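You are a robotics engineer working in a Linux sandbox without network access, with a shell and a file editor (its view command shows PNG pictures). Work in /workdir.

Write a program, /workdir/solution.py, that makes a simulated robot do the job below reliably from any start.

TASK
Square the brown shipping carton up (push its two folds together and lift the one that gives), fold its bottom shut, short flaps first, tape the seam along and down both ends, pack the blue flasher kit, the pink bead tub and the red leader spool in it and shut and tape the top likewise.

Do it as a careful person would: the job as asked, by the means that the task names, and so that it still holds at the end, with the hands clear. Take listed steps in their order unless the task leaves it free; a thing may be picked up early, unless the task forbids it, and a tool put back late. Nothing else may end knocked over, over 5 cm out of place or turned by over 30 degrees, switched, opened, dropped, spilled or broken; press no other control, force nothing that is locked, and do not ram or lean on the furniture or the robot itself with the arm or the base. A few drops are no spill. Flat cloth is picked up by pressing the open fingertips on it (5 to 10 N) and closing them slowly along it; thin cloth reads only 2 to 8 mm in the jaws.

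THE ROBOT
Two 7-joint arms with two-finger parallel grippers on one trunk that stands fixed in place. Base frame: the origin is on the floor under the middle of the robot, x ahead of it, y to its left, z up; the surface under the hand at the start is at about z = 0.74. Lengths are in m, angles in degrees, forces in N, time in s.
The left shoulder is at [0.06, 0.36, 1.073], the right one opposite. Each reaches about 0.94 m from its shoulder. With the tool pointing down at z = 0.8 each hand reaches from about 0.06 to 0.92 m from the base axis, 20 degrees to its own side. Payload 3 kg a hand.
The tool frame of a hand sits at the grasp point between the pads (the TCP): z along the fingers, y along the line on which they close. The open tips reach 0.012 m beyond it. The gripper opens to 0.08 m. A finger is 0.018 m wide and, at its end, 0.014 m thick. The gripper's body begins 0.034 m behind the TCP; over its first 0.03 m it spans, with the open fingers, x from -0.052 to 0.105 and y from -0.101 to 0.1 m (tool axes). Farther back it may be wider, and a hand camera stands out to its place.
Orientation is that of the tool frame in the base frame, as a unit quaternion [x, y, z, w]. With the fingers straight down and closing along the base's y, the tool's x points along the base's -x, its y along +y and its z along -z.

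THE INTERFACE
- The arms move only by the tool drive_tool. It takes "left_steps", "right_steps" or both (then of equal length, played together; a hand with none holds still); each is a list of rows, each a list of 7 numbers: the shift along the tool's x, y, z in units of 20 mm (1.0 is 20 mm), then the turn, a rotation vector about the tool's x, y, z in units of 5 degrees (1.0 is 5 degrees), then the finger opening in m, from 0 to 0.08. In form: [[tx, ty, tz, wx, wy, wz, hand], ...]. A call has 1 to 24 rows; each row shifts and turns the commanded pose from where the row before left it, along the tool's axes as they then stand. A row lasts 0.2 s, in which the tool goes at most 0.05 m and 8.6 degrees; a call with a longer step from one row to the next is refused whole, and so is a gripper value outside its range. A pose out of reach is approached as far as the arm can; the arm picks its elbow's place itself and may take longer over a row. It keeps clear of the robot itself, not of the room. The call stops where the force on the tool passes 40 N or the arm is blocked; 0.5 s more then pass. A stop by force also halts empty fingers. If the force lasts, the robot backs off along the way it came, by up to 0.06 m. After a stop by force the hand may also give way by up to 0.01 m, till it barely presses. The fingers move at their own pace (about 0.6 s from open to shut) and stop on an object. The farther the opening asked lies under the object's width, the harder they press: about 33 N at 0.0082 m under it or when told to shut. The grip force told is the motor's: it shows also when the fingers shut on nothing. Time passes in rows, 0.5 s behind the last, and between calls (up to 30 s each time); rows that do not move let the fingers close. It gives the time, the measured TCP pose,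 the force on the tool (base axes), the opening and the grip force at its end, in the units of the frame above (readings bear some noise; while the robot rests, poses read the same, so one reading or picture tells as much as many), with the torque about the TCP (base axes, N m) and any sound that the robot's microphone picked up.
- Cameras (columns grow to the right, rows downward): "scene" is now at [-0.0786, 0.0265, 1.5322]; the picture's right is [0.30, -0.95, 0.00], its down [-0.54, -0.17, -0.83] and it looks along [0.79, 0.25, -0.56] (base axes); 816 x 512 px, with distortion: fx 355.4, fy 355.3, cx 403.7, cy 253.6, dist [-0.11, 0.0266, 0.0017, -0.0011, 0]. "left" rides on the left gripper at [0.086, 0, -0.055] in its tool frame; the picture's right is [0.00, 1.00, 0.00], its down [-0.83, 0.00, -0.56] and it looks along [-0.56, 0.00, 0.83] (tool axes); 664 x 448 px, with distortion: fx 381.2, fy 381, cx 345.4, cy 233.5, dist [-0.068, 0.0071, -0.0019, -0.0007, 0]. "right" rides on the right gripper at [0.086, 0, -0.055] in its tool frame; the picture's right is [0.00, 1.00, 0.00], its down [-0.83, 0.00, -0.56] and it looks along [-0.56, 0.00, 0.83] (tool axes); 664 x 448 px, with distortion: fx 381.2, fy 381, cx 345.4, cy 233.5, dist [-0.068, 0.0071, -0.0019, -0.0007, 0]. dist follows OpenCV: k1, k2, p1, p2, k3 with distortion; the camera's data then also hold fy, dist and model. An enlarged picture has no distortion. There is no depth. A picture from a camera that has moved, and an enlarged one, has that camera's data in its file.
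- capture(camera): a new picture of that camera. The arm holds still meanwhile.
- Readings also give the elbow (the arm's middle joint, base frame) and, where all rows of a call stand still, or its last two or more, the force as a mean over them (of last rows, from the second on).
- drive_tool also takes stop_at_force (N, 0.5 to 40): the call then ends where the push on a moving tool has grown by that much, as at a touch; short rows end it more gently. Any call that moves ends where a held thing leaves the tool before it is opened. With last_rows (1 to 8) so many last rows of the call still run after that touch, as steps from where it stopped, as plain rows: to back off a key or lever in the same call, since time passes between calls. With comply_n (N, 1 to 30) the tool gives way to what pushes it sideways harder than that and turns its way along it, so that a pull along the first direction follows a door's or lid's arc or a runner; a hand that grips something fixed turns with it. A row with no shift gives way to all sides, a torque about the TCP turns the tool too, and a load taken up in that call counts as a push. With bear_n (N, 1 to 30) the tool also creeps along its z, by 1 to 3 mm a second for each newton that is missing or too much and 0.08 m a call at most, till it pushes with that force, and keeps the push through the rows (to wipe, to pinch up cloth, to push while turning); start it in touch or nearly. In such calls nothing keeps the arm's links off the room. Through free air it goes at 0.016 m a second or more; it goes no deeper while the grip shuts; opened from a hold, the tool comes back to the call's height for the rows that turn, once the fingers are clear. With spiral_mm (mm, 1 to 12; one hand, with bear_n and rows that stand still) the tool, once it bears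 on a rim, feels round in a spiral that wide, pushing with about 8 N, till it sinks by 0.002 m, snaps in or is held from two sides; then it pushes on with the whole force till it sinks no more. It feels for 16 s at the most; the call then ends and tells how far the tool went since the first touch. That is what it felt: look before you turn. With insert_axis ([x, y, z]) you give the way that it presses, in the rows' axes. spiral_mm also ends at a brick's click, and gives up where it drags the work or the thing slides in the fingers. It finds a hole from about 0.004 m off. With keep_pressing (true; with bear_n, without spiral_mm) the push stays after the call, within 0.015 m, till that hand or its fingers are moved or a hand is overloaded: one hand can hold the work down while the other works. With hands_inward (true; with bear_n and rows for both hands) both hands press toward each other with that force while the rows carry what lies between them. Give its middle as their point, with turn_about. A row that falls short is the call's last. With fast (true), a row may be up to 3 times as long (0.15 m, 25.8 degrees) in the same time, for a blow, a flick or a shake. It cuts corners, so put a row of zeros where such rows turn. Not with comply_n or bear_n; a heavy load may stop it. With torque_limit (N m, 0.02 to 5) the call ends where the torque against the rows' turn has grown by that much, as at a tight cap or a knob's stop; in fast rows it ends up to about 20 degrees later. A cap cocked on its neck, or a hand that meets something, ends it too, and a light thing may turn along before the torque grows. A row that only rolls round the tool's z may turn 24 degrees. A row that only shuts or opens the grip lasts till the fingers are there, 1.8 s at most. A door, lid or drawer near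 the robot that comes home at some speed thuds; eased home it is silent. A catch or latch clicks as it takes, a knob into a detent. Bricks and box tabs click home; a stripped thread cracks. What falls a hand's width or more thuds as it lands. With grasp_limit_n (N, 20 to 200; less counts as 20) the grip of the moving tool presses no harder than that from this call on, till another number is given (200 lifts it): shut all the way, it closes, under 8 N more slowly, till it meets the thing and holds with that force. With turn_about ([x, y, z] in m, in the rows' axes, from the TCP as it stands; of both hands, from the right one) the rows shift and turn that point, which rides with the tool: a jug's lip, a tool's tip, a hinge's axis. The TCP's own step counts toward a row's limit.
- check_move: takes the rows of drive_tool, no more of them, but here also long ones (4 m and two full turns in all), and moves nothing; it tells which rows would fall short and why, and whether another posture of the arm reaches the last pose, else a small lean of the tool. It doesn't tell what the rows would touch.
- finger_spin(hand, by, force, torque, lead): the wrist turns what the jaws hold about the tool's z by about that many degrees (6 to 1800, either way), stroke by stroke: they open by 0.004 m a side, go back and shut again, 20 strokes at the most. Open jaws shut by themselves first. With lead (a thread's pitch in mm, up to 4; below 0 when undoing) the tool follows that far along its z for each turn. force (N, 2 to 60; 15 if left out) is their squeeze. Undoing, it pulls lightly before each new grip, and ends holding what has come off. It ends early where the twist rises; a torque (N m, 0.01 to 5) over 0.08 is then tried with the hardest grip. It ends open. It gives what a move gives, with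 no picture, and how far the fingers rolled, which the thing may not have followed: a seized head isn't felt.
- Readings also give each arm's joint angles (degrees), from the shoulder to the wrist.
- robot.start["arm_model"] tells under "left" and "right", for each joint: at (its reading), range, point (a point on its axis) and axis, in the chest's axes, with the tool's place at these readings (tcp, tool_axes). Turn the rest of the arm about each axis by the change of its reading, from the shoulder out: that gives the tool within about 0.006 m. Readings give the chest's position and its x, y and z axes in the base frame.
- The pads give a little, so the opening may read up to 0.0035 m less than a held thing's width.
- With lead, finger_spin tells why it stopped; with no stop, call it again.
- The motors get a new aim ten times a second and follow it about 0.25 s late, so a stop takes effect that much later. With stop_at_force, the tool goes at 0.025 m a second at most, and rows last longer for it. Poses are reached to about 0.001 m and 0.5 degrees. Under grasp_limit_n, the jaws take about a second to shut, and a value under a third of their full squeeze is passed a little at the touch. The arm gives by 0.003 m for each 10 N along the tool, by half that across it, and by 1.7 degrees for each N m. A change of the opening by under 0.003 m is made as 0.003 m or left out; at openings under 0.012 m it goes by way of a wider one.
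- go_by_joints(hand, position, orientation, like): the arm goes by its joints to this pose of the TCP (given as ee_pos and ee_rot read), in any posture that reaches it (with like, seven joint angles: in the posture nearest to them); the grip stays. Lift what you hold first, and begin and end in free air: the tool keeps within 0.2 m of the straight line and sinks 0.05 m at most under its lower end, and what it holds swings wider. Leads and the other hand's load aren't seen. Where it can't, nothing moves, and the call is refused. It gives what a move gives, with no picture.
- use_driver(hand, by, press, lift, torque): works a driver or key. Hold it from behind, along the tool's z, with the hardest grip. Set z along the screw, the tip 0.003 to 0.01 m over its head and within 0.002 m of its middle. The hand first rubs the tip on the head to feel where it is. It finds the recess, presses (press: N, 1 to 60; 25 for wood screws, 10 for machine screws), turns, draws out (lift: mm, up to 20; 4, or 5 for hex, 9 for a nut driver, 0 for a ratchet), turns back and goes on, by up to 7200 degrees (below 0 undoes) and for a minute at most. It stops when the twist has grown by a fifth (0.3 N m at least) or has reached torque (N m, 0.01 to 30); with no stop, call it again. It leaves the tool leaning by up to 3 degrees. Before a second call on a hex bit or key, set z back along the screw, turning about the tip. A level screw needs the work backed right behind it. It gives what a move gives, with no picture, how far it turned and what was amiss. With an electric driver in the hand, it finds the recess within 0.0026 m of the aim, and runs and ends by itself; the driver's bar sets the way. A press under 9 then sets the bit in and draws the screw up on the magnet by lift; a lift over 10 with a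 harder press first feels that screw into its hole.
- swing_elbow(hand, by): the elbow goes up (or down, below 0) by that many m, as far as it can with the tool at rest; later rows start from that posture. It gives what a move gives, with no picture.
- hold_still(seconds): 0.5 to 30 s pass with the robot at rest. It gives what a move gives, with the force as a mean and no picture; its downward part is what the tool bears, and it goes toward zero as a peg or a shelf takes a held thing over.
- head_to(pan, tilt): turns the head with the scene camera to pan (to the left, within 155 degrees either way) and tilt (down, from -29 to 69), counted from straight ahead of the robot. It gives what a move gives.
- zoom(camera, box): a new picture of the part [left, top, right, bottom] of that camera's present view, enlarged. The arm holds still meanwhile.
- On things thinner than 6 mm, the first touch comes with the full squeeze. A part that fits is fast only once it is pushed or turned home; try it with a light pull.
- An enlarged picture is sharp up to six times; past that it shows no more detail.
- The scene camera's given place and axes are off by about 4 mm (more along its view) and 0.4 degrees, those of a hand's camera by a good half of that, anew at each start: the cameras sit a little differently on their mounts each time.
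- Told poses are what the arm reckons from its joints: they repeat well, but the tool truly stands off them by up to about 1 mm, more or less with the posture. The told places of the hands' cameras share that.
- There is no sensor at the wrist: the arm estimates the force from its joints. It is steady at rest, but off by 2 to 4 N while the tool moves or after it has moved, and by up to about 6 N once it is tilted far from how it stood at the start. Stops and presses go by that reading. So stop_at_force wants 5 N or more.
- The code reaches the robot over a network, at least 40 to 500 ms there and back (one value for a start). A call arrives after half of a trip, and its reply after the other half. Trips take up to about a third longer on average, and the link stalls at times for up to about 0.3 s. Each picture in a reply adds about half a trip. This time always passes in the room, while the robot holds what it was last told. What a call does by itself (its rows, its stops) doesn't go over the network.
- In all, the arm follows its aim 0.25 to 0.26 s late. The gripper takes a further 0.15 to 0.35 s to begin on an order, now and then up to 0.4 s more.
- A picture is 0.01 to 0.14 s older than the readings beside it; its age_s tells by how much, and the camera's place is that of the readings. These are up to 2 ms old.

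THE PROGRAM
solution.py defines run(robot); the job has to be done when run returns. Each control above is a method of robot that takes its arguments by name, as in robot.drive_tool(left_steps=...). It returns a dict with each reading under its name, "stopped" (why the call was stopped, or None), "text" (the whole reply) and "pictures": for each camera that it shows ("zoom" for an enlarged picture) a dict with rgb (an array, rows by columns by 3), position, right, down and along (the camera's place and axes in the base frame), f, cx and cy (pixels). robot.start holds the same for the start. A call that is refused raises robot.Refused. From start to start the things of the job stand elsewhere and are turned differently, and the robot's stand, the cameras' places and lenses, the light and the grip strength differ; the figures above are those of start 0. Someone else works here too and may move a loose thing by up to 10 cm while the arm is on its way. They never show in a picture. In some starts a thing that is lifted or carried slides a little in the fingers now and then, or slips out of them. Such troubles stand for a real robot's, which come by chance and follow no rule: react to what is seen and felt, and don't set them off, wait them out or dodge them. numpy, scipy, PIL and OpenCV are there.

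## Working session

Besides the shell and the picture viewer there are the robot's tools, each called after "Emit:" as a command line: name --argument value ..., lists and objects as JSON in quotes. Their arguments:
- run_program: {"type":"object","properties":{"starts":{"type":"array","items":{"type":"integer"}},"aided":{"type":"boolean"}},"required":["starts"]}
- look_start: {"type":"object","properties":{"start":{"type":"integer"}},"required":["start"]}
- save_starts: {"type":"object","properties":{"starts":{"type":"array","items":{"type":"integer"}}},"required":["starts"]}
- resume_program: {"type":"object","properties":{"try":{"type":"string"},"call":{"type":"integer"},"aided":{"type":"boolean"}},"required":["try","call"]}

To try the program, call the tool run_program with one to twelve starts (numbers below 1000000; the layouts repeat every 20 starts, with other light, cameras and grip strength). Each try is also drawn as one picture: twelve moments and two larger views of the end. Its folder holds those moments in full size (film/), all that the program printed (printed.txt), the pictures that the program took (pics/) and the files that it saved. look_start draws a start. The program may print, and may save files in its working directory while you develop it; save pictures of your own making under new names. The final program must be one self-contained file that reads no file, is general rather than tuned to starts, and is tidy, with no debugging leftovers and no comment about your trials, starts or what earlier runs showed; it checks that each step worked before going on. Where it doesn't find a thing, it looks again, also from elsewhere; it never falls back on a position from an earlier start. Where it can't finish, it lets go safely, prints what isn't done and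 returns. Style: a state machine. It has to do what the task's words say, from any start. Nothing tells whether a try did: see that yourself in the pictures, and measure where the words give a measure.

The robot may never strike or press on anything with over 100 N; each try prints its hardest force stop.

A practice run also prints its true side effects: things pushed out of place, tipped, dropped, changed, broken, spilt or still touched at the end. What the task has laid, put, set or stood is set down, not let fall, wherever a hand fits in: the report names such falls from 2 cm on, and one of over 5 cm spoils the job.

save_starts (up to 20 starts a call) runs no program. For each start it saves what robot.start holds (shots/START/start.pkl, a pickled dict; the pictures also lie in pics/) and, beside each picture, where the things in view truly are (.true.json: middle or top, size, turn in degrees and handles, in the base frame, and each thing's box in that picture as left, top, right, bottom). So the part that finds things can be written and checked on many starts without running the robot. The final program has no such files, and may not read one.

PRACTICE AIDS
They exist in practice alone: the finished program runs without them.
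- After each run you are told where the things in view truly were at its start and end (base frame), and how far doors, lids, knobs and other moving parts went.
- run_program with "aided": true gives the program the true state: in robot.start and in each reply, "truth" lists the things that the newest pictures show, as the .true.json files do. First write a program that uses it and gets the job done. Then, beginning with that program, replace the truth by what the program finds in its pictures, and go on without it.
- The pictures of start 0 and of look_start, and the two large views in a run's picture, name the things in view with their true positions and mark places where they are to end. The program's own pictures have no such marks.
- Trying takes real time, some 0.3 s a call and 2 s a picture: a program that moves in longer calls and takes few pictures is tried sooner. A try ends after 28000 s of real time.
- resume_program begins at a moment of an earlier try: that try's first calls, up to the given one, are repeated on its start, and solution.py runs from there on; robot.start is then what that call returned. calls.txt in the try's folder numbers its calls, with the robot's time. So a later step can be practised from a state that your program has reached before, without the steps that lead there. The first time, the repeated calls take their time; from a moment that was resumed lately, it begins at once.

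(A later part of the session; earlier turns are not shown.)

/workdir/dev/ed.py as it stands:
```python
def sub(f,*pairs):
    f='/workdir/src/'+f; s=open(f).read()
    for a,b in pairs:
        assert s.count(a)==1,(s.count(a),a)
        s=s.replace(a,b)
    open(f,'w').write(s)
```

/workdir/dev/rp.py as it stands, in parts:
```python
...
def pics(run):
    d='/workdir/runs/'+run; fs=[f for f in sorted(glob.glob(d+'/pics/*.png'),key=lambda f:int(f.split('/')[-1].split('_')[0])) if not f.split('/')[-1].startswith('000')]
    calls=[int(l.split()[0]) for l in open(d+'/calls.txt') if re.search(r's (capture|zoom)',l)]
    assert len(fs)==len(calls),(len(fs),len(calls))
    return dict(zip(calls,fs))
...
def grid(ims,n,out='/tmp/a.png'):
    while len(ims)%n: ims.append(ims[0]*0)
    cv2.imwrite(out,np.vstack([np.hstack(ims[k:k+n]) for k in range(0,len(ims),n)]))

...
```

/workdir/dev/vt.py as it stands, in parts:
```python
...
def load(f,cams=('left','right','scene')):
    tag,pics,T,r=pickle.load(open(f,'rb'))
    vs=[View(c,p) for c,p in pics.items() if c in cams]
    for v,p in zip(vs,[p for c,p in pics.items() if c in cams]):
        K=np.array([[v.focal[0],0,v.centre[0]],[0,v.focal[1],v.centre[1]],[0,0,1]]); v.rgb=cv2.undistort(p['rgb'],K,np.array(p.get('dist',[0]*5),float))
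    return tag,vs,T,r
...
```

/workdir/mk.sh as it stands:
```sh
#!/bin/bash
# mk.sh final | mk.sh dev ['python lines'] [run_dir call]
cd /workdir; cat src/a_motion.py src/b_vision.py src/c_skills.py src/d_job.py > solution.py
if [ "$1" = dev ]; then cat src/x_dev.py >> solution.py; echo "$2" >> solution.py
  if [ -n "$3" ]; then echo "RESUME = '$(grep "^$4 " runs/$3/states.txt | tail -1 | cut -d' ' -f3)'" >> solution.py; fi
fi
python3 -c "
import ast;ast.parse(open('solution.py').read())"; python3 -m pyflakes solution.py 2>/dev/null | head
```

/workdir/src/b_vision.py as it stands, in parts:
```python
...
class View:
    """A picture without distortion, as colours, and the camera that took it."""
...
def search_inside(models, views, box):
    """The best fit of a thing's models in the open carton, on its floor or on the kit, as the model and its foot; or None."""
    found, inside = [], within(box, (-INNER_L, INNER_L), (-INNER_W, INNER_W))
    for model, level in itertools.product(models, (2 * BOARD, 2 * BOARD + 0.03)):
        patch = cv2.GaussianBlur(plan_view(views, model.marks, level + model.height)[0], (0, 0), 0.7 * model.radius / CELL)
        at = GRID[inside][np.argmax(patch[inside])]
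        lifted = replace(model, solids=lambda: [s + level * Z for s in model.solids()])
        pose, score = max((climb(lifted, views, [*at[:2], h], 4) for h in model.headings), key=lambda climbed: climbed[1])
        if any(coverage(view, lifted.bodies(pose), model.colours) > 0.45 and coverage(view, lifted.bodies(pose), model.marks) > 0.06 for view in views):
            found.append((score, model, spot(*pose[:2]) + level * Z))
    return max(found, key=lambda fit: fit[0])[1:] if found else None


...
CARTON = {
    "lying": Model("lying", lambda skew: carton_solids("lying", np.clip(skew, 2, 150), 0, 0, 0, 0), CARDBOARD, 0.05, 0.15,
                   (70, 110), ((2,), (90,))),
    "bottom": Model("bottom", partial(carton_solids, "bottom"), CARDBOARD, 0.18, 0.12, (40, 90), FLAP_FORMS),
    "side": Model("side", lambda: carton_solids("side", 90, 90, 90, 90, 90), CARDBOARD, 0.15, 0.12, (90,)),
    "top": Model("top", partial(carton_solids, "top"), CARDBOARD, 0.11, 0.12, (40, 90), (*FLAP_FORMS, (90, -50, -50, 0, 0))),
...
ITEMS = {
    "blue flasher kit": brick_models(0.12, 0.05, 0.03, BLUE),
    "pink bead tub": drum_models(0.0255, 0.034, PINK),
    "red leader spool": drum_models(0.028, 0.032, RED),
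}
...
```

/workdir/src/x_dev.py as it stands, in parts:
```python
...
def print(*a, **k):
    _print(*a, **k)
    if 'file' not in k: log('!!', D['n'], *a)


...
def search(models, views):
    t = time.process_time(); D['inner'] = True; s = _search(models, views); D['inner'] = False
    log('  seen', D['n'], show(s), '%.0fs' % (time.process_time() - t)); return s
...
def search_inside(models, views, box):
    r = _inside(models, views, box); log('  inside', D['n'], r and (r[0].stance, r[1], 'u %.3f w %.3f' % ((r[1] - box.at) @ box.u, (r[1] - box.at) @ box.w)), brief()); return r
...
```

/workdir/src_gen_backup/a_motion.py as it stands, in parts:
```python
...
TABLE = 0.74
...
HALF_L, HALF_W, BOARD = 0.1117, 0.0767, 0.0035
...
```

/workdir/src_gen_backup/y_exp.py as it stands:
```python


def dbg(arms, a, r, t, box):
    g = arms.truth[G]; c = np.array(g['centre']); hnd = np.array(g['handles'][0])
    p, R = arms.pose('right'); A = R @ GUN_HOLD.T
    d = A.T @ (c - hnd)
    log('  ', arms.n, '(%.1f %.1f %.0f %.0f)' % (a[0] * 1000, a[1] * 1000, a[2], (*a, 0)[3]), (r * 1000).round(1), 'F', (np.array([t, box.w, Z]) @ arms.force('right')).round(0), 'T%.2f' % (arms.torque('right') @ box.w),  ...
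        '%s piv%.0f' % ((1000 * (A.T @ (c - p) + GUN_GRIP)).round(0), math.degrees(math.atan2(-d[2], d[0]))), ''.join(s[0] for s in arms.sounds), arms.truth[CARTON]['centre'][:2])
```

```bash
cd /workdir; cat src/x_dev.py; cat lg.sh; cat dev/mkstate.py; cat dev/seq.py; cat dev/f4.py; cat dev/rp.py; ls runs | tail -20
```

```text
# ---------------------------------------------------------------- development only
import pickle, base64, traceback, time, sys
np.set_printoptions(precision=3, suppress=True, linewidth=220)
CN = 'brown shipping carton'
LOG = open('log.txt', 'w'); STATES = open('states.txt', 'w')
D = dict(n=0, truth={}, fresh=set(), job=None)
STATE_NAMES = 'survey make_room draw_out open_up square stand_up fold_short fold_long turn_for_tape tape lay_gun_aside turn_back check_tape lay_down set_upright spread pack pack_again return_gun'.split()
STOP_AT = None; RESUME = None


def log(*a):
    print(*a, file=LOG, flush=True)


_print = print
def print(*a, **k):
    _print(*a, **k)
    if 'file' not in k: log('!!', D['n'], *a)


def brief(names=None):
    s = []
    for n in sorted(D['fresh']):
        t = D['truth'][n]
        if 'now' in t and abs(t['now']) > 2.5 and n[22:] not in ('back wall', 'right wall'): s.append(''.join(w[0] for w in n.split()[3:]) + '=%.0f' % t['now'])
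        elif n == CN: s.append('C%s y%.0f t%.0f' % (t['centre'], t['yaw'], t['tilt']))
        elif n in (*ITEMS, 'red tape gun'): s.append('%s%s y%.0f t%.0f' % (n.split()[-1], t['centre'], t['yaw'], t['tilt']))
    return ' '.join(s)


_call = Arms.call
def call(self, name, **kw):
    k = len(self.sounds); D['n'] += 1
    r = _call(self, name, **kw)
    if r.get('truth'):
        D['fresh'] |= {t['name'] for t in r['truth']}; D['truth'].update({t['name']: t for t in r['truth']})
    if self.sounds[k:] or name in ('drive_tool', 'go_by_joints', 'swing_elbow') and any(f.name in ('tape_seam', 'lay_gun', 'right_gun') for f in traceback.extract_stack()):
        log('    ', D['n'], where(), ''.join(s[0] if s in ('rip', 'snap') else ' %s ' % s for s in self.sounds[k:]), self.force('right').round(0), 'g%.0f' % self.reading['right_grip_force'], np.round(self.reading['right_joint angles']).astype(int))
    if name in ('drive_tool', 'go_by_joints', 'swing_elbow', 'hold_still'):
        for l in r['text'].split('\n'):
            if l.strip() and not re.match(r'(t|left_.*|right_.*|chest .*|head pan, tilt|heard): ', l) and 'out of reach' not in l and 'joints allow' not in l and not l.startswith(('stopped', 'truth', 'truly')): log('!!', D['n'], where(), 'SAID', l[:200])
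    if name != 'swing_elbow' and 'out of reach' in r['text'] or r.get('stopped') or 'fall short' in r['text']:
        log('  stop', D['n'], where(), (r.get('stopped') or '')[:110], [l[:150] for l in r['text'].split('\n') if 'out of reach' in l or 'fall short' in l], self.force('left').round(0), self.force('right').round(0), self.pose('left')[0], self.pose('right')[0])
    return r
Arms.call = call


def where():
    return '/'.join('%s:%d' % (f.name, f.lineno) for f in traceback.extract_stack() if f.name not in ('call', 'go', 'move', 'both', 'where', 'run', 'wrapped', 'roll') and f.filename == where.__code__.co_filename)


def show(s):
    return s and '%s %s %.2f' % (s.model.stance, (s.pose * np.r_[1000, 1000, np.ones(len(s.pose) - 2)]).round(0).astype(int), s.fit)


_search, _confirm_sight = search, sight
def search(models, views):
    t = time.process_time(); D['inner'] = True; s = _search(models, views); D['inner'] = False
    log('  seen', D['n'], show(s), '%.0fs' % (time.process_time() - t)); return s
def sight(model, views, pose):
    s = _confirm_sight(model, views, pose)
    if not D.get('inner'): log('  close', D['n'], show(s), brief())
    return s
_inside = search_inside
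def search_inside(models, views, box):
    r = _inside(models, views, box); log('  inside', D['n'], r and (r[0].stance, r[1], 'u %.3f w %.3f' % ((r[1] - box.at) @ box.u, (r[1] - box.at) @ box.w)), brief()); return r
_gaps = tape_gaps
def tape_gaps(*a):
    g = _gaps(*a); log('  gaps', np.array(g)); return g


def pack_state(job, name):
    pl = lambda p: p and (p.at.tolist(), p.u.tolist())
    return base64.b64encode(pickle.dumps(dict(state=name, mounts={c: m.tolist() for c, m in job.eyes.mounts.items()}, undone=job.undone, up=job.up, strips=job.strips,
        bench=D.get('bench'), gun=pl(job.gun), home=pl(job.gun_home), opening=job.arms.opening))).decode()


_bench = Bench.__init__
def bench_init(self, *a):
    D['bench'] = [float(v) for v in a]; log('  bench', np.array(a)); _bench(self, *a)
Bench.__init__ = bench_init


def wrap_state(name):
    f = getattr(Job, name)
    def wrapped(self):
        if RESUME and name == 'survey':
            d = pickle.loads(base64.b64decode(RESUME)); pl = lambda p: p and Place(*map(np.array, p))
            self.eyes.mounts = {c: np.array(m) for c, m in d['mounts'].items()}; self.undone, self.up, self.strips = d['undone'], d['up'], d['strips']
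            self.bench = Bench(*d['bench']); self.gun, self.gun_home = pl(d['gun']), pl(d['home']); self.eyes.middle = self.bench.work.at; self.arms.opening = d['opening']
            return getattr(self, d['state'])
        if D['fresh']: log('  true', brief()); D['fresh'] = set()
        log('--', name, self.up, 'call', D['n'], 't %.0f' % self.arms.reading['t'])
        _print(D['n'], name, pack_state(self, name), file=STATES, flush=True)
        if STOP_AT and STOP_AT == (name, self.up): return None
        return f(self)
    wrapped.__name__ = name
    setattr(Job, name, wrapped)
for _n in STATE_NAMES: wrap_state(_n)


class Proxy:
    def __init__(self, robot):
        self.r = robot; self.start = dict(robot.hold_still(seconds=0.5)); self.start['pictures'] = {}; D['n'] += 1
    def __getattr__(self, k): return getattr(self.r, k)


def run(robot):
    Job(Proxy(robot) if RESUME else robot).run()
    log('  true', brief())



def film(*functions, radius=0.35):
    inner = Arms.call
    def filmed(self, name, **kw):
        try:
            return inner(self, name, **kw)
        finally:
            if name in ('drive_tool', 'go_by_joints') and any(f.name in functions for f in traceback.extract_stack()):
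                D['job'].eyes.zoom(D['job'].eyes.middle + 0.1 * Z, radius); log('  film', D['n'], where(), brief()); D['fresh'] = set()
    Arms.call = filmed
_init = Job.__init__
def job_init(self, robot): D['job'] = self; _init(self, robot)
Job.__init__ = job_init
#!/bin/bash
# compact log of runs: only states, troubles and oddities
for r in /workdir/runs/$1*; do echo "== ${r##*/}"; awk '
$1=="--"{printf " %s",$2; if($2=="tape"||$2=="pack")printf "@%s",$5; next}
$1=="seen"{f=$(NF-1); if($3=="None")printf "(None)"; else if(f<0.72)printf "(%s %s)",$3,f; next}
$1=="close"{match($0,/\] [0-9.]+/); printf "(c%s)",substr($0,RSTART+2,RLENGTH-2); next}
$1=="stop"&&/lower_item.*as was asked/{next}
$1=="!!"||$1=="stop"{if($1=="stop"&&++ns>6)next; printf "\n   %s",substr($0,1,330); next}
$1=="gaps"||$1=="bench"{printf " %s",$0; next}
/thud|crack|tear|knock/{printf "\n   %s\n",substr($0,1,160)}
END{print ""}' $r/log.txt; done
"""mkstate.py run call state up n_done [floor]: adds a job state to a final run's states.txt, from its first pictures."""
import sys,os; from rp import *
run,call,state,up,nd=sys.argv[1],int(sys.argv[2]),sys.argv[3],sys.argv[4],int(sys.argv[5])
d='/workdir/runs/'+run
def V(f):
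    p=json.load(open(f[:-4]+'.json')); p['rgb']=cv2.imread(f)[:,:,::-1]; return View(f[:-4].split('_')[-1].replace('zoom','scene'),p)
if os.path.exists(d+'/states.txt'): s=states(run)[0][2]
else:
    early=[V(f) for f in glob.glob(d+'/pics/000_*.png')]; vs=[V(f) for f in list(pics(run).values())[1:4]]
    seen=search([CARTON['lying']],vs); _,fit,err=refine(seen.model,early+vs,seen.pose,1.0); vs=[v.remounted(err[v.camera]) for v in vs]
    th=[search(m,vs) for m in ITEMS.values()]; g=search([GUN],vs).place
    s=dict(mounts={c:m.tolist() for c,m in err.items()},bench=[*map(float,table_corner(vs+early)),float(min(np.vstack(t.model.bodies(t.pose))[:,1].min() for t in th))],gun=(g.at.tolist(),g.u.tolist()),home=(g.at.tolist(),g.u.tolist()))
    print(fit,s['bench'],g)
U=["square the carton up", "fold the bottom shut", "tape the bottom", *(f"pack the {n}" for n in ITEMS),"fold the top shut", "tape the top", "put the tape gun back"]
s.update(state=state,undone=U[nd:],up=up,strips=0,floor=0.034 if nd>3 else 0.004,opening=dict(left=0.08,right=0.08))
print(call,state,base64.b64encode(pickle.dumps(s)).decode(),file=open(d+'/states.txt','a'))
"""seq.py run first last [cams] [cols]: the pictures of a run between two calls."""
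import sys; from rp import *
run,a,b=sys.argv[1],int(sys.argv[2]),int(sys.argv[3]); cams=sys.argv[4] if len(sys.argv)>4 else 'zoom'; n=int(sys.argv[5]) if len(sys.argv)>5 else 4
only=[int(c) for c in sys.argv[6:]]
ims=[]; w=1320//n
for c,f in pics(run).items():
    if (c in only if only else a<=c<=b and f[:-4].split('_')[-1] in cams):
        im=cv2.resize(cv2.imread(f),(w,int(w*0.65)),interpolation=cv2.INTER_AREA); cv2.putText(im,str(c),(4,16),0,0.55,(0,255,255),2); ims.append(im)
grid(ims,n)
from rp import *
import time
np.set_printoptions(precision=3)
def V(f,cam='left',shrink=2):
    p=json.load(open(f[:-4]+'.json')); p['rgb']=cv2.imread(f)[:,:,::-1]; return View(cam,p,shrink)
P=pics('080_start23'); box=Place(spot(0.533,-0.131),heading(91))
last=sorted(glob.glob('/workdir/runs/085_start23/pics/*_left.png'),key=lambda f:int(f.split('/')[-1].split('_')[0]))[-1]
for f in ([f for c,f in P.items() if 240<c<262 and f.endswith('left.png')][0],P[298],P[426],last):
    v=V(f); print(f[-14:],v.position)
    for n,m in ITEMS.items():
        t=time.time(); r=search_inside(m,[v],box); print('  ',n,r and (r[0].stance,r[1]),'%.1fs'%(time.time()-t))
"""Pictures of a run, by call number."""
import json,re,base64
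from vt import *
def pics(run):
    d='/workdir/runs/'+run; fs=[f for f in sorted(glob.glob(d+'/pics/*.png'),key=lambda f:int(f.split('/')[-1].split('_')[0])) if not f.split('/')[-1].startswith('000')]
    calls=[int(l.split()[0]) for l in open(d+'/calls.txt') if re.search(r's (capture|zoom)',l)]
    assert len(fs)==len(calls),(len(fs),len(calls))
    return dict(zip(calls,fs))
def states(run):
    return [(int(l.split()[0]),l.split()[1],pickle.loads(base64.b64decode(l.split()[2]))) for l in open('/workdir/runs/'+run+'/states.txt')]
def view(run,call,shrink=1,cache={}):
    if run not in cache: cache[run]=pics(run),states(run)
    P,S=cache[run]; f=P[call]; p=json.load(open(f[:-4]+'.json')); p['rgb']=cv2.imread(f)[:,:,::-1]
    cam=f[:-4].split('_')[-1].replace('zoom','scene'); v=View(cam,p,shrink)
    K=np.array([[p['f'],0,p['cx']],[0,p.get('fy',p['f']),p['cy']],[0,0,1]]); v.rgb=cv2.resize(cv2.undistort(np.ascontiguousarray(p['rgb']),K,np.array(p.get('dist',[0]*5),float)),tuple(v.size),interpolation=cv2.INTER_AREA)
    return v.remounted(np.array(S[-1][2]['mounts'][cam]))
def overlay(v,model,pose,size=None):
    im=v.rgb[:,:,::-1].copy()
    for b in model.bodies(pose):
        if v.local(b)[:,2].min()>0.02: cv2.polylines(im,[cv2.convexHull(v.project(b).astype(np.float32)).astype(int)],True,(255,255,0),1)
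    e=edge_points(model,v,np.array(pose,float),4)
    if e:
        i,j,s,n,off,seen=e; c=np.vstack(model.bodies(pose)); at=v.project(c[i]+s[:,None]*(c[j]-c[i]))
        for a,o,k in zip(at,off,seen): cv2.circle(im,tuple(a.astype(int)),2,(0,255,0) if k and abs(o)<2.5 else (255,0,255),-1)
    return cv2.resize(im,size or (664,448),interpolation=cv2.INTER_AREA)
def grid(ims,n,out='/tmp/a.png'):
    while len(ims)%n: ims.append(ims[0]*0)
    cv2.imwrite(out,np.vstack([np.hstack(ims[k:k+n]) for k in range(0,len(ims),n)]))

def closes(run):
    """(call, model, true pose) of the close looks in a run's log."""
    out=[]; lines=open('/workdir/runs/'+run+'/log.txt').read().split('\n'); k=0; state=''
    for l in lines:
        if l.startswith('--'): state=l.split()[1]
        if l.startswith('  close'):
            m=re.match(r'  close (\d+) (\D+?) \[(.*?)\]',l); p=np.array(m[3].split(),float); best=None
            for n,c,y in re.findall(r'(kit|tub|spool|gun)\[(.*?)\] y(-?\d+)',l):
                c=np.array(c.split(','),float); d=np.linalg.norm(c[:2]*1000-p[:2])
                if not best or d<best[0]: best=d,n,np.array([*c[:2],float(y)])
            if not best: continue
            M=GUN if best[1]=='gun' else [x for n,ms in ITEMS.items() if n.endswith(best[1]) for x in ms if x.stance==m[2]][0]
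            out.append((int(m[1]),best[1],M,best[2]))
    return out
076_start14
076_start15
076_start16
076_start9
077_start9
078_start9
079_start17
079_start19
079_start2
080_start21
080_start23
080_start24
080_start28
080_start30
080_start38
081_start38
082_start38
083_start38
084_start28
085_start23
```

```bash
cd /workdir; ./mk.sh final; cat dev/vt.py | head -20; for r in 21 24 30; do echo == $r; grep -n "capture\|zoom" runs/080_start$r/calls.txt | awk '{print $1,$4,$5,$6}' | sed -n '1,200p' | tr '\n' ';' | cut -c1-2600; echo; done
```

```text
import pickle,glob,sys,time,numpy as np
exec(open('/workdir/src/a_motion.py').read()); exec(open('/workdir/src/b_vision.py').read())
np.set_printoptions(precision=1,suppress=True,linewidth=220)
N='brown shipping carton'
def load(f,cams=('left','right','scene')):
    tag,pics,T,r=pickle.load(open(f,'rb'))
    vs=[View(c,p) for c,p in pics.items() if c in cams]
    for v,p in zip(vs,[p for c,p in pics.items() if c in cams]):
        K=np.array([[v.focal[0],0,v.centre[0]],[0,v.focal[1],v.centre[1]],[0,0,1]]); v.rgb=cv2.undistort(p['rgb'],K,np.array(p.get('dist',[0]*5),float))
    return tag,vs,T,r
def stance(tag):
    if tag in('first','flat','dragged','lying','drag_hover','open_hover','stand_hover'): return 'lying'
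    if tag=='lying_shut': return 'side'
    return 'bottom' if tag.startswith('bottom') else 'top'
def truth(tag,TT):
    st=stance(tag); T={n[22:]:t for n,t in TT.items() if n.startswith(N)}
    c=lambda n:np.array(T[n]['centre'])
    skew=T['left wall']['now'] if 'left wall' in T else T['right wall']['now'] if 'right wall' in T else 180-T['back wall']['now']
    yaw=T['']['yaw']+180
    if st in('lying','side'): return np.array([*c('')[:2],yaw,*([skew] if st=='lying' else [])])
== 21
2:2 capture  ;6:6 capture  ;7:7 capture  ;8:8 zoom  ;10:10 capture  ;12:12 capture  ;23:23 capture  ;27:27 capture  ;28:28 capture  ;29:29 zoom  ;41:41 capture  ;42:42 capture  ;43:43 zoom  ;61:61 capture  ;62:62 capture  ;63:63 zoom  ;75:75 capture  ;76:76 capture  ;77:77 zoom  ;88:88 capture  ;89:89 capture  ;90:90 zoom  ;116:116 capture  ;117:117 capture  ;118:118 zoom  ;129:129 capture  ;130:130 capture  ;131:131 zoom  ;133:133 capture  ;135:135 capture  ;176:176 capture  ;180:180 capture  ;181:181 capture  ;182:182 zoom  ;193:193 capture  ;194:194 capture  ;195:195 zoom  ;207:207 capture  ;208:208 capture  ;209:209 zoom  ;221:221 capture  ;222:222 capture  ;223:223 zoom  ;234:234 capture  ;235:235 capture  ;236:236 zoom  ;238:238 capture  ;241:241 capture  ;251:251 capture  ;254:254 capture  ;255:255 capture  ;256:256 zoom  ;258:258 capture  ;261:261 capture  ;271:271 capture  ;274:274 capture  ;275:275 capture  ;276:276 zoom  ;278:278 capture  ;281:281 capture  ;292:292 capture  ;295:295 capture  ;296:296 capture  ;297:297 zoom  ;308:308 capture  ;309:309 capture  ;310:310 zoom  ;319:319 capture  ;320:320 capture  ;321:321 zoom  ;347:347 capture  ;348:348 capture  ;349:349 zoom  ;360:360 capture  ;361:361 capture  ;362:362 zoom  ;364:364 capture  ;366:366 capture  ;410:410 capture  ;414:414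 capture  ;415:415 capture  ;416:416 zoom  ;427:427 capture  ;428:428 capture  ;429:429 zoom  ;431:431 capture  ;433:433 capture  ;444:444 capture  ;

== 24
2:2 capture  ;6:6 capture  ;7:7 capture  ;8:8 zoom  ;10:10 capture  ;12:12 capture  ;23:23 capture  ;27:27 capture  ;28:28 capture  ;29:29 zoom  ;43:43 capture  ;44:44 capture  ;45:45 zoom  ;64:64 capture  ;65:65 capture  ;66:66 zoom  ;78:78 capture  ;79:79 capture  ;80:80 zoom  ;91:91 capture  ;92:92 capture  ;93:93 zoom  ;119:119 capture  ;120:120 capture  ;121:121 zoom  ;132:132 capture  ;133:133 capture  ;134:134 zoom  ;136:136 capture  ;138:138 capture  ;179:179 capture  ;183:183 capture  ;184:184 capture  ;185:185 zoom  ;196:196 capture  ;197:197 capture  ;198:198 zoom  ;210:210 capture  ;211:211 capture  ;212:212 zoom  ;224:224 capture  ;225:225 capture  ;226:226 zoom  ;237:237 capture  ;238:238 capture  ;239:239 zoom  ;241:241 capture  ;244:244 capture  ;254:254 capture  ;257:257 capture  ;258:258 capture  ;259:259 zoom  ;261:261 capture  ;264:264 capture  ;274:274 capture  ;277:277 capture  ;278:278 capture  ;279:279 zoom  ;281:281 capture  ;284:284 capture  ;290:290 capture  ;291:291 capture  ;292:292 zoom  ;294:294 capture  ;297:297 capture  ;308:308 capture  ;311:311 capture  ;312:312 capture  ;313:313 zoom  ;324:324 capture  ;325:325 capture  ;326:326 zoom  ;335:335 capture  ;336:336 capture  ;337:337 zoom  ;363:363 capture  ;364:364 capture  ;365:365 zoom  ;376:376 capture  ;377:377 capture  ;378:378 zoom  ;380:380 capture  ;382:382 capture  ;424:424 capture  ;428:428 capture  ;429:429 capture  ;430:430 zoom  ;441:441 capture  ;442:442 capture  ;443:443 zoom  ;445:445 capture  ;447:447 capture  ;458:458 capture  ;

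== 30
2:2 capture  ;6:6 capture  ;7:7 capture  ;8:8 zoom  ;10:10 capture  ;12:12 capture  ;23:23 capture  ;27:27 capture  ;28:28 capture  ;29:29 zoom  ;42:42 capture  ;43:43 capture  ;44:44 zoom  ;62:62 capture  ;63:63 capture  ;64:64 zoom  ;76:76 capture  ;77:77 capture  ;78:78 zoom  ;89:89 capture  ;90:90 capture  ;91:91 zoom  ;117:117 capture  ;118:118 capture  ;119:119 zoom  ;130:130 capture  ;131:131 capture  ;132:132 zoom  ;134:134 capture  ;136:136 capture  ;176:176 capture  ;180:180 capture  ;181:181 capture  ;182:182 zoom  ;193:193 capture  ;194:194 capture  ;195:195 zoom  ;207:207 capture  ;208:208 capture  ;209:209 zoom  ;221:221 capture  ;222:222 capture  ;223:223 zoom  ;234:234 capture  ;235:235 capture  ;236:236 zoom  ;238:238 capture  ;241:241 capture  ;251:251 capture  ;254:254 capture  ;255:255 capture  ;256:256 zoom  ;258:258 capture  ;261:261 capture  ;271:271 capture  ;274:274 capture  ;275:275 capture  ;276:276 zoom  ;278:278 capture  ;281:281 capture  ;292:292 capture  ;295:295 capture  ;296:296 capture  ;297:297 zoom  ;308:308 capture  ;309:309 capture  ;310:310 zoom  ;319:319 capture  ;320:320 capture  ;321:321 zoom  ;347:347 capture  ;348:348 capture  ;349:349 zoom  ;360:360 capture  ;361:361 capture  ;362:362 zoom  ;364:364 capture  ;366:366 capture  ;407:407 capture  ;411:411 capture  ;412:412 capture  ;413:413 zoom  ;424:424 capture  ;425:425 capture  ;426:426 zoom  ;428:428 capture  ;430:430 capture  ;441:441 capture  ;
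```

```bash
cd /workdir/dev; cat > f5.py <<'E'
from rp import *
import time
np.set_printoptions(precision=3)
def V(f,cam,shrink=1):
    p=json.load(open(f[:-4]+'.json')); p['rgb']=cv2.imread(f)[:,:,::-1]; return View(cam,p,shrink)
ims=[]
for run,calls in (('080_start21',(251,271,292)),('080_start24',(254,274,308)),('080_start30',(251,271,292))):
    P=pics(run)
    for c,n in zip(calls,ITEMS):
        vs=[V(P[c+3+k],cam) for k,cam in enumerate(('left','right','scene'))]
        box=search([CARTON['top']],vs).place
        v=V(P[c],'left',2)
        for name,m in ITEMS.items():
            r=search_inside(m,[v],box); print(run,c,'*' if name==n else ' ',name,r and (r[0].stance,'u %.3f w %.3f z %.3f'%((r[1]-box.at)@box.u,(r[1]-box.at)@box.w,r[1][2]-TABLE)))
        ims.append(cv2.resize(cv2.imread(P[c]),(440,297)))
grid(ims,3)
E
python3 f5.py
```

```text
080_start21 251 * blue flasher kit ('flat', 'u -0.001 w 0.001 z 0.037')
080_start21 251   pink bead tub None
080_start21 251   red leader spool None
080_start21 271   blue flasher kit None
080_start21 271 * pink bead tub ('upright', 'u -0.002 w -0.028 z 0.037')
080_start21 271   red leader spool None
080_start21 292   blue flasher kit None
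080_start21 292   pink bead tub ('upright', 'u -0.000 w -0.030 z 0.037')
080_start21 292 * red leader spool ('upright', 'u 0.000 w 0.034 z 0.037')
080_start24 254 * blue flasher kit ('flat', 'u 0.003 w -0.009 z 0.007')
080_start24 254   pink bead tub None
080_start24 254   red leader spool None
080_start24 274   blue flasher kit None
080_start24 274 * pink bead tub ('upright', 'u 0.002 w -0.031 z 0.037')
080_start24 274   red leader spool None
080_start24 308   blue flasher kit None
080_start24 308   pink bead tub ('upright', 'u -0.002 w -0.033 z 0.037')
080_start24 308 * red leader spool ('upright', 'u -0.001 w 0.029 z 0.037')
080_start30 251 * blue flasher kit ('flat', 'u 0.000 w 0.001 z 0.007')
080_start30 251   pink bead tub None
080_start30 251   red leader spool None
080_start30 271   blue flasher kit None
080_start30 271 * pink bead tub ('upright', 'u 0.001 w -0.025 z 0.037')
080_start30 271   red leader spool None
080_start30 292   blue flasher kit None
080_start30 292   pink bead tub ('upright', 'u 0.003 w -0.030 z 0.037')
080_start30 292 * red leader spool ('upright', 'u 0.003 w 0.037 z 0.037')
```

View /tmp/a.png

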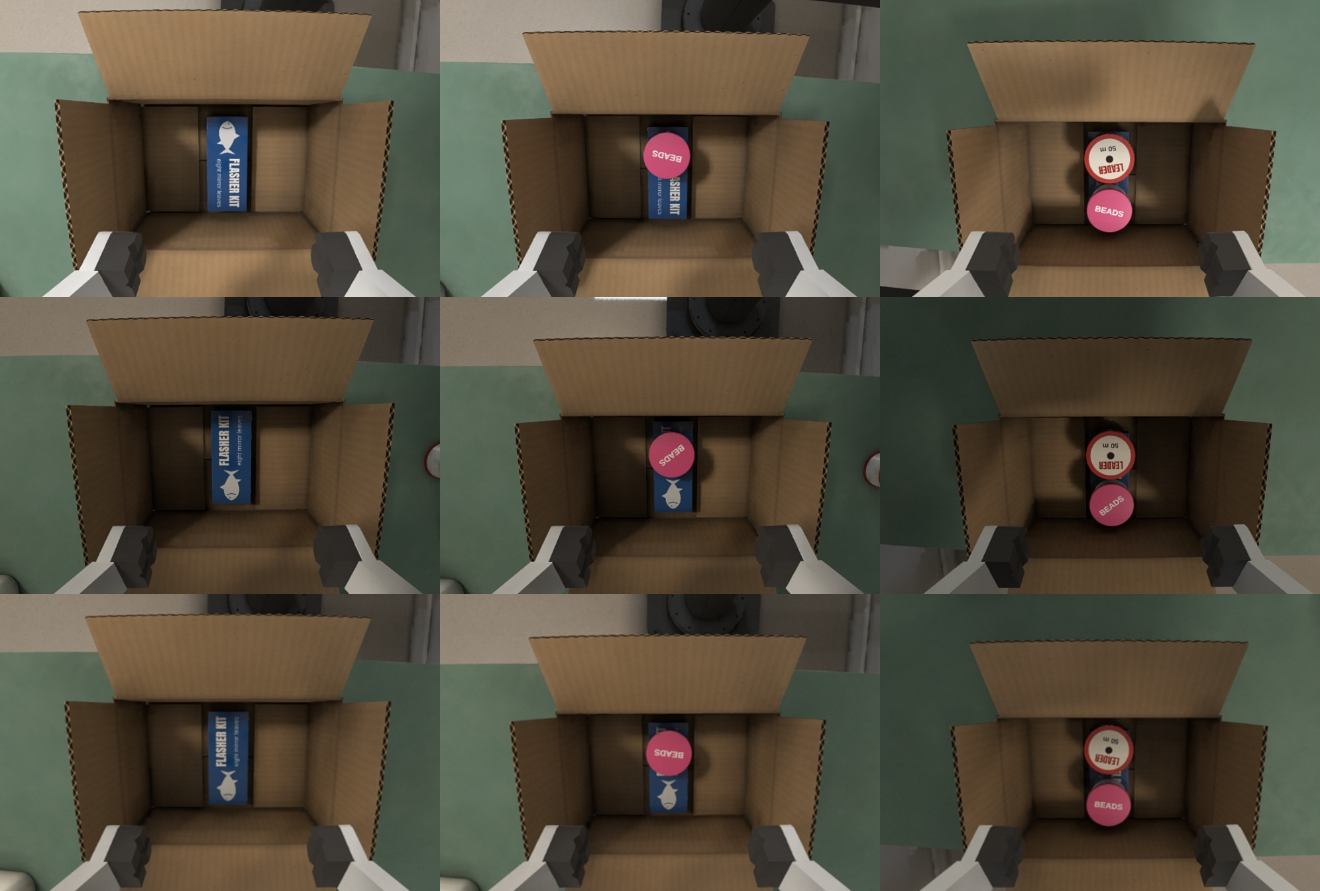

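```bash
cd /workdir; cat dev/ed.py; cd dev; python3 - <<'E'
from ed import sub
sub('b_vision.py',("    for model, level in itertools.product(models, (2 * BOARD, 2 * BOARD + 0.03)):\n","    for model, level in itertools.product(models, (2 * BOARD, 2 * BOARD + 0.03)[:1 + models[0].round]):\n"))
E
cd ..; cat runs/080_start28/states.txt | cut -c1-30; sed -n 135,160p runs/080_start28/calls.txt | cut -c1-120; cat runs/084_start28/log.txt | head -30 | cut -c1-200; cat src/y_exp.py
```

```text
def sub(f,*pairs):
    f='/workdir/src/'+f; s=open(f).read()
    for a,b in pairs:
        assert s.count(a)==1,(s.count(a),a)
        s=s.replace(a,b)
    open(f,'w').write(s)
148 tape gASVkwIAAAAAAAB9lCiMB
135 270.1 s capture
136 271.8 s drive_tool
137 271.8 s capture
138 273.3 s drive_tool
139 275.7 s drive_tool
140 277.3 s drive_tool
141 278.5 s hold_still
142 280.9 s drive_tool
143 285.3 s go_by_joints
144 286.5 s drive_tool
145 287.6 s drive_tool
146 288.8 s drive_tool
147 289.7 s go_by_joints
148 294.8 s go_by_joints
149 294.9 s capture
150 295.0 s capture
151 295.1 s zoom
152 300.2 s drive_tool
153 300.3 s capture
154 301.6 s drive_tool
155 304.2 s go_by_joints
156 304.3 s capture
157 304.4 s capture
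158 304.5 s zoom
159 308.5 s go_by_joints
160 310.1 s go_by_joints
  bench [ 0.245 -0.68   0.208]
5 kit[0.568, 0.291, 0.755] y-91 t0 C[0.377, -0.146, 0.866] y-137 t90 bbf=50 fbf=50 lbf=87 lw=90 rbf=87 tub[0.459, 0.244, 0.757] y-108 t0 spool[0.376, 0.239, 0.756] y-86 t0 gun[0.74, -0.274, 0.768] y-1
7 kit[0.568, 0.291, 0.755] y-91 t0 C[0.377, -0.146, 0.866] y-137 t90 bbf=50 fbf=50 lbf=87 lw=90 rbf=87 tub[0.459, 0.244, 0.757] y-108 t0 spool[0.376, 0.239, 0.756] y-86 t0 gun[0.741, -0.273, 0.767] y-
9 kit[0.568, 0.291, 0.755] y-91 t0 C[0.377, -0.146, 0.866] y-137 t90 bbf=50 fbf=50 lbf=87 lw=90 rbf=87 tub[0.459, 0.244, 0.757] y-108 t0 spool[0.376, 0.239, 0.756] y-86 t0 gun[0.742, -0.275, 0.767] y-
11 kit[0.568, 0.291, 0.755] y-91 t0 C[0.377, -0.146, 0.866] y-137 t90 bbf=50 fbf=50 lbf=87 lw=90 rbf=87 tub[0.459, 0.244, 0.757] y-108 t0 spool[0.376, 0.239, 0.756] y-86 t0 gun[0.742, -0.275, 0.767] y
!! 11 Not done: tape the bottom; pack the blue flasher kit; pack the pink bead tub; pack the red leader spool; fold the top shut; tape the top; put the tape gun back
  true kit[0.568, 0.291, 0.755] y-91 t0 C[0.377, -0.146, 0.866] y-137 t90 bbf=50 fbf=50 lbf=87 lw=90 rbf=87 tub[0.459, 0.244, 0.757] y-108 t0 spool[0.376, 0.239, 0.756] y-86 t0 gun[0.742, -0.275, 0.76
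def run(robot):
    a = Arms(Proxy(robot)); a.opening['left'] = 0.0
    r = a.call('capture', camera='scene'); log(brief())
    box = Place(spot(0.515, -0.16), Y); model = ITEMS['red leader spool'][0]
    p, R = a.aim['left']
    try:
        a.go(left=[(p + 0.2 * Z, R), (box(0, 0.0, 0.24), R)], step=0.049, turn=8)
        a.wait(4)
    except Trouble as t: print(t)
    a.wait(1.5); log(a.pose('left')[0], a.width('left')); a.rise(); a.call('capture', camera='left'); log(brief())
```

```bash
cd /workdir; ./mk.sh dev 'STOP_AT=("lay_down","bottom"); film("right_gun", radius=0.5)' 080_start28 148
```

```text
(no output)
```

Emit:
resume_program --try "080_start28" --call 148 --aided true

```text
start 28: the program ran to its end; ended at 509 s after 119 calls; force stops 2, the hardest at 50 N; side effects: none; picture: runs/086_start28/film.png
truly, at the start (base frame, m): brown shipping carton middle [0.42, 0.05, 0.742], turned -95.0 degrees; blue flasher kit middle [0.568, 0.291, 0.755], turned -91.0 degrees; brown shipping carton inside top [0.376, 0.054, 0.818], turned -95.0 degrees; pink bead tub middle [0.459, 0.244, 0.757], turned -108.0 degrees; red leader spool middle [0.376, 0.239, 0.756], turned -86.0 degrees; brown shipping carton front top flap middle [0.509, 0.042, 0.742], turned to 0.0 degrees (shut 90.0, open 0.0); brown shipping carton left top flap middle [0.508, 0.077, 0.748], turned to 0.0 degrees (shut 90.0, open 0.0); brown shipping carton back top flap middle [0.494, -0.108, 0.751], turned to 0.0 degrees (shut 90.0, open 0.0); brown shipping carton left wall middle [0.424, 0.085, 0.748], turned to 2.0 degrees (shut 90.0, open 0.0); brown shipping carton back wall middle [0.406, -0.099, 0.751], turned to 178.0 degrees (shut 90.0, open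 0.0); carton leaflet middle [0.809, 0.098, 0.873], turned -100.0 degrees; brown shipping carton left bottom flap middle [0.339, 0.093, 0.748], turned to 0.0 degrees (shut 90.0, open 0.0); brown shipping carton front bottom flap middle [0.332, 0.059, 0.742], turned to 0.0 degrees (shut 90.0, open 0.0); brown shipping carton back bottom flap middle [0.318, -0.091, 0.751], turned to 0.0 degrees (shut 90.0, open 0.0); red tape gun middle [0.491, -0.337, 0.769], turned 5.0 degrees; mug middle [0.87, 0.5, 0.787], turned 130.0 degrees
truly, at the end (base frame, m): brown shipping carton middle [0.371, -0.11, 0.866], turned -90.0 degrees; blue flasher kit middle [0.568, 0.291, 0.755], turned -91.0 degrees; brown shipping carton inside top [0.448, -0.11, 0.911], turned -90.0 degrees; pink bead tub middle [0.459, 0.244, 0.757], turned -108.0 degrees; red leader spool middle [0.376, 0.239, 0.756], turned -86.0 degrees; brown shipping carton right bottom flap middle [0.448, -0.184, 0.913], turned to 90.0 degrees (shut 90.0, open 0.0); brown shipping carton left bottom flap middle [0.449, -0.036, 0.913], turned to 90.0 degrees (shut 90.0, open 0.0); brown shipping carton right wall middle [0.448, -0.222, 0.866], turned to 90.0 degrees (shut 90.0, open 0.0); brown shipping carton left wall middle [0.449, 0.002, 0.866], turned to 90.0 degrees (shut 90.0, open 0.0); brown shipping carton back bottom flap middle [0.487, -0.11, 0.917], turned to 90.3 degrees (shut 90.0, open 0.0); brown shipping carton front bottom flap middle [0.41, -0.11, 0.917], turned to 90.3 degrees (shut 90.0, open 0.0); brown shipping carton right top flap middle [0.448, -0.222, 0.782], turned to 0.0 degrees (shut 90.0, open 0.0); brown shipping carton left top flap middle [0.449, 0.002, 0.782], turned to 0.1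 degrees (shut 90.0, open 0.0); brown shipping carton back wall middle [0.525, -0.11, 0.866], turned to 90.0 degrees (shut 90.0, open 0.0); red tape gun middle [0.394, -0.607, 0.769], turned -20.0 degrees
truly, parts that move: brown shipping carton front top flap turns from 90 (shut) to 0 (open) degrees: 0 at the start, 0 to 1.4 on the way, 1.1 at the end; brown shipping carton left top flap turns from 90 (shut) to 0 (open) degrees: 0 at the start, 0 to 0.1 on the way, 0.1 at the end; brown shipping carton back top flap turns from 90 (shut) to 0 (open) degrees: 0 at the start, 0 to 1.2 on the way, 1.2 at the end; brown shipping carton left wall turns from 90 (shut) to 0 (open) degrees: 2 at the start, 2 to 90 on the way, 90 at the end; brown shipping carton back wall turns from 90 (shut) to 0 (open) degrees: 178 at the start, 90 to 178 on the way, 90 at the end; brown shipping carton left bottom flap turns from 90 (shut) to 0 (open) degrees: 0 at the start, 0 to 90 on the way, 90 at the end; brown shipping carton front bottom flap turns from 90 (shut) to 0 (open) degrees: 0 at the start, 0 to 90.3 on the way, 90.3 at the end; brown shipping carton back bottom flap turns from 90 (shut) to 0 (open) degrees: 0 at the start, 0 to 90.3 on the way, 90.3 at the end
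tape: stopped in row 22 (right hand): the force on the tool passed its limit at 50 N (the readings are from after the stop); the commanded pose is now the measured one
Not done: pack the blue flasher kit; pack the pink bead tub; pack the red leader spool; fold the top shut; tape the top; put the tape gun back
```

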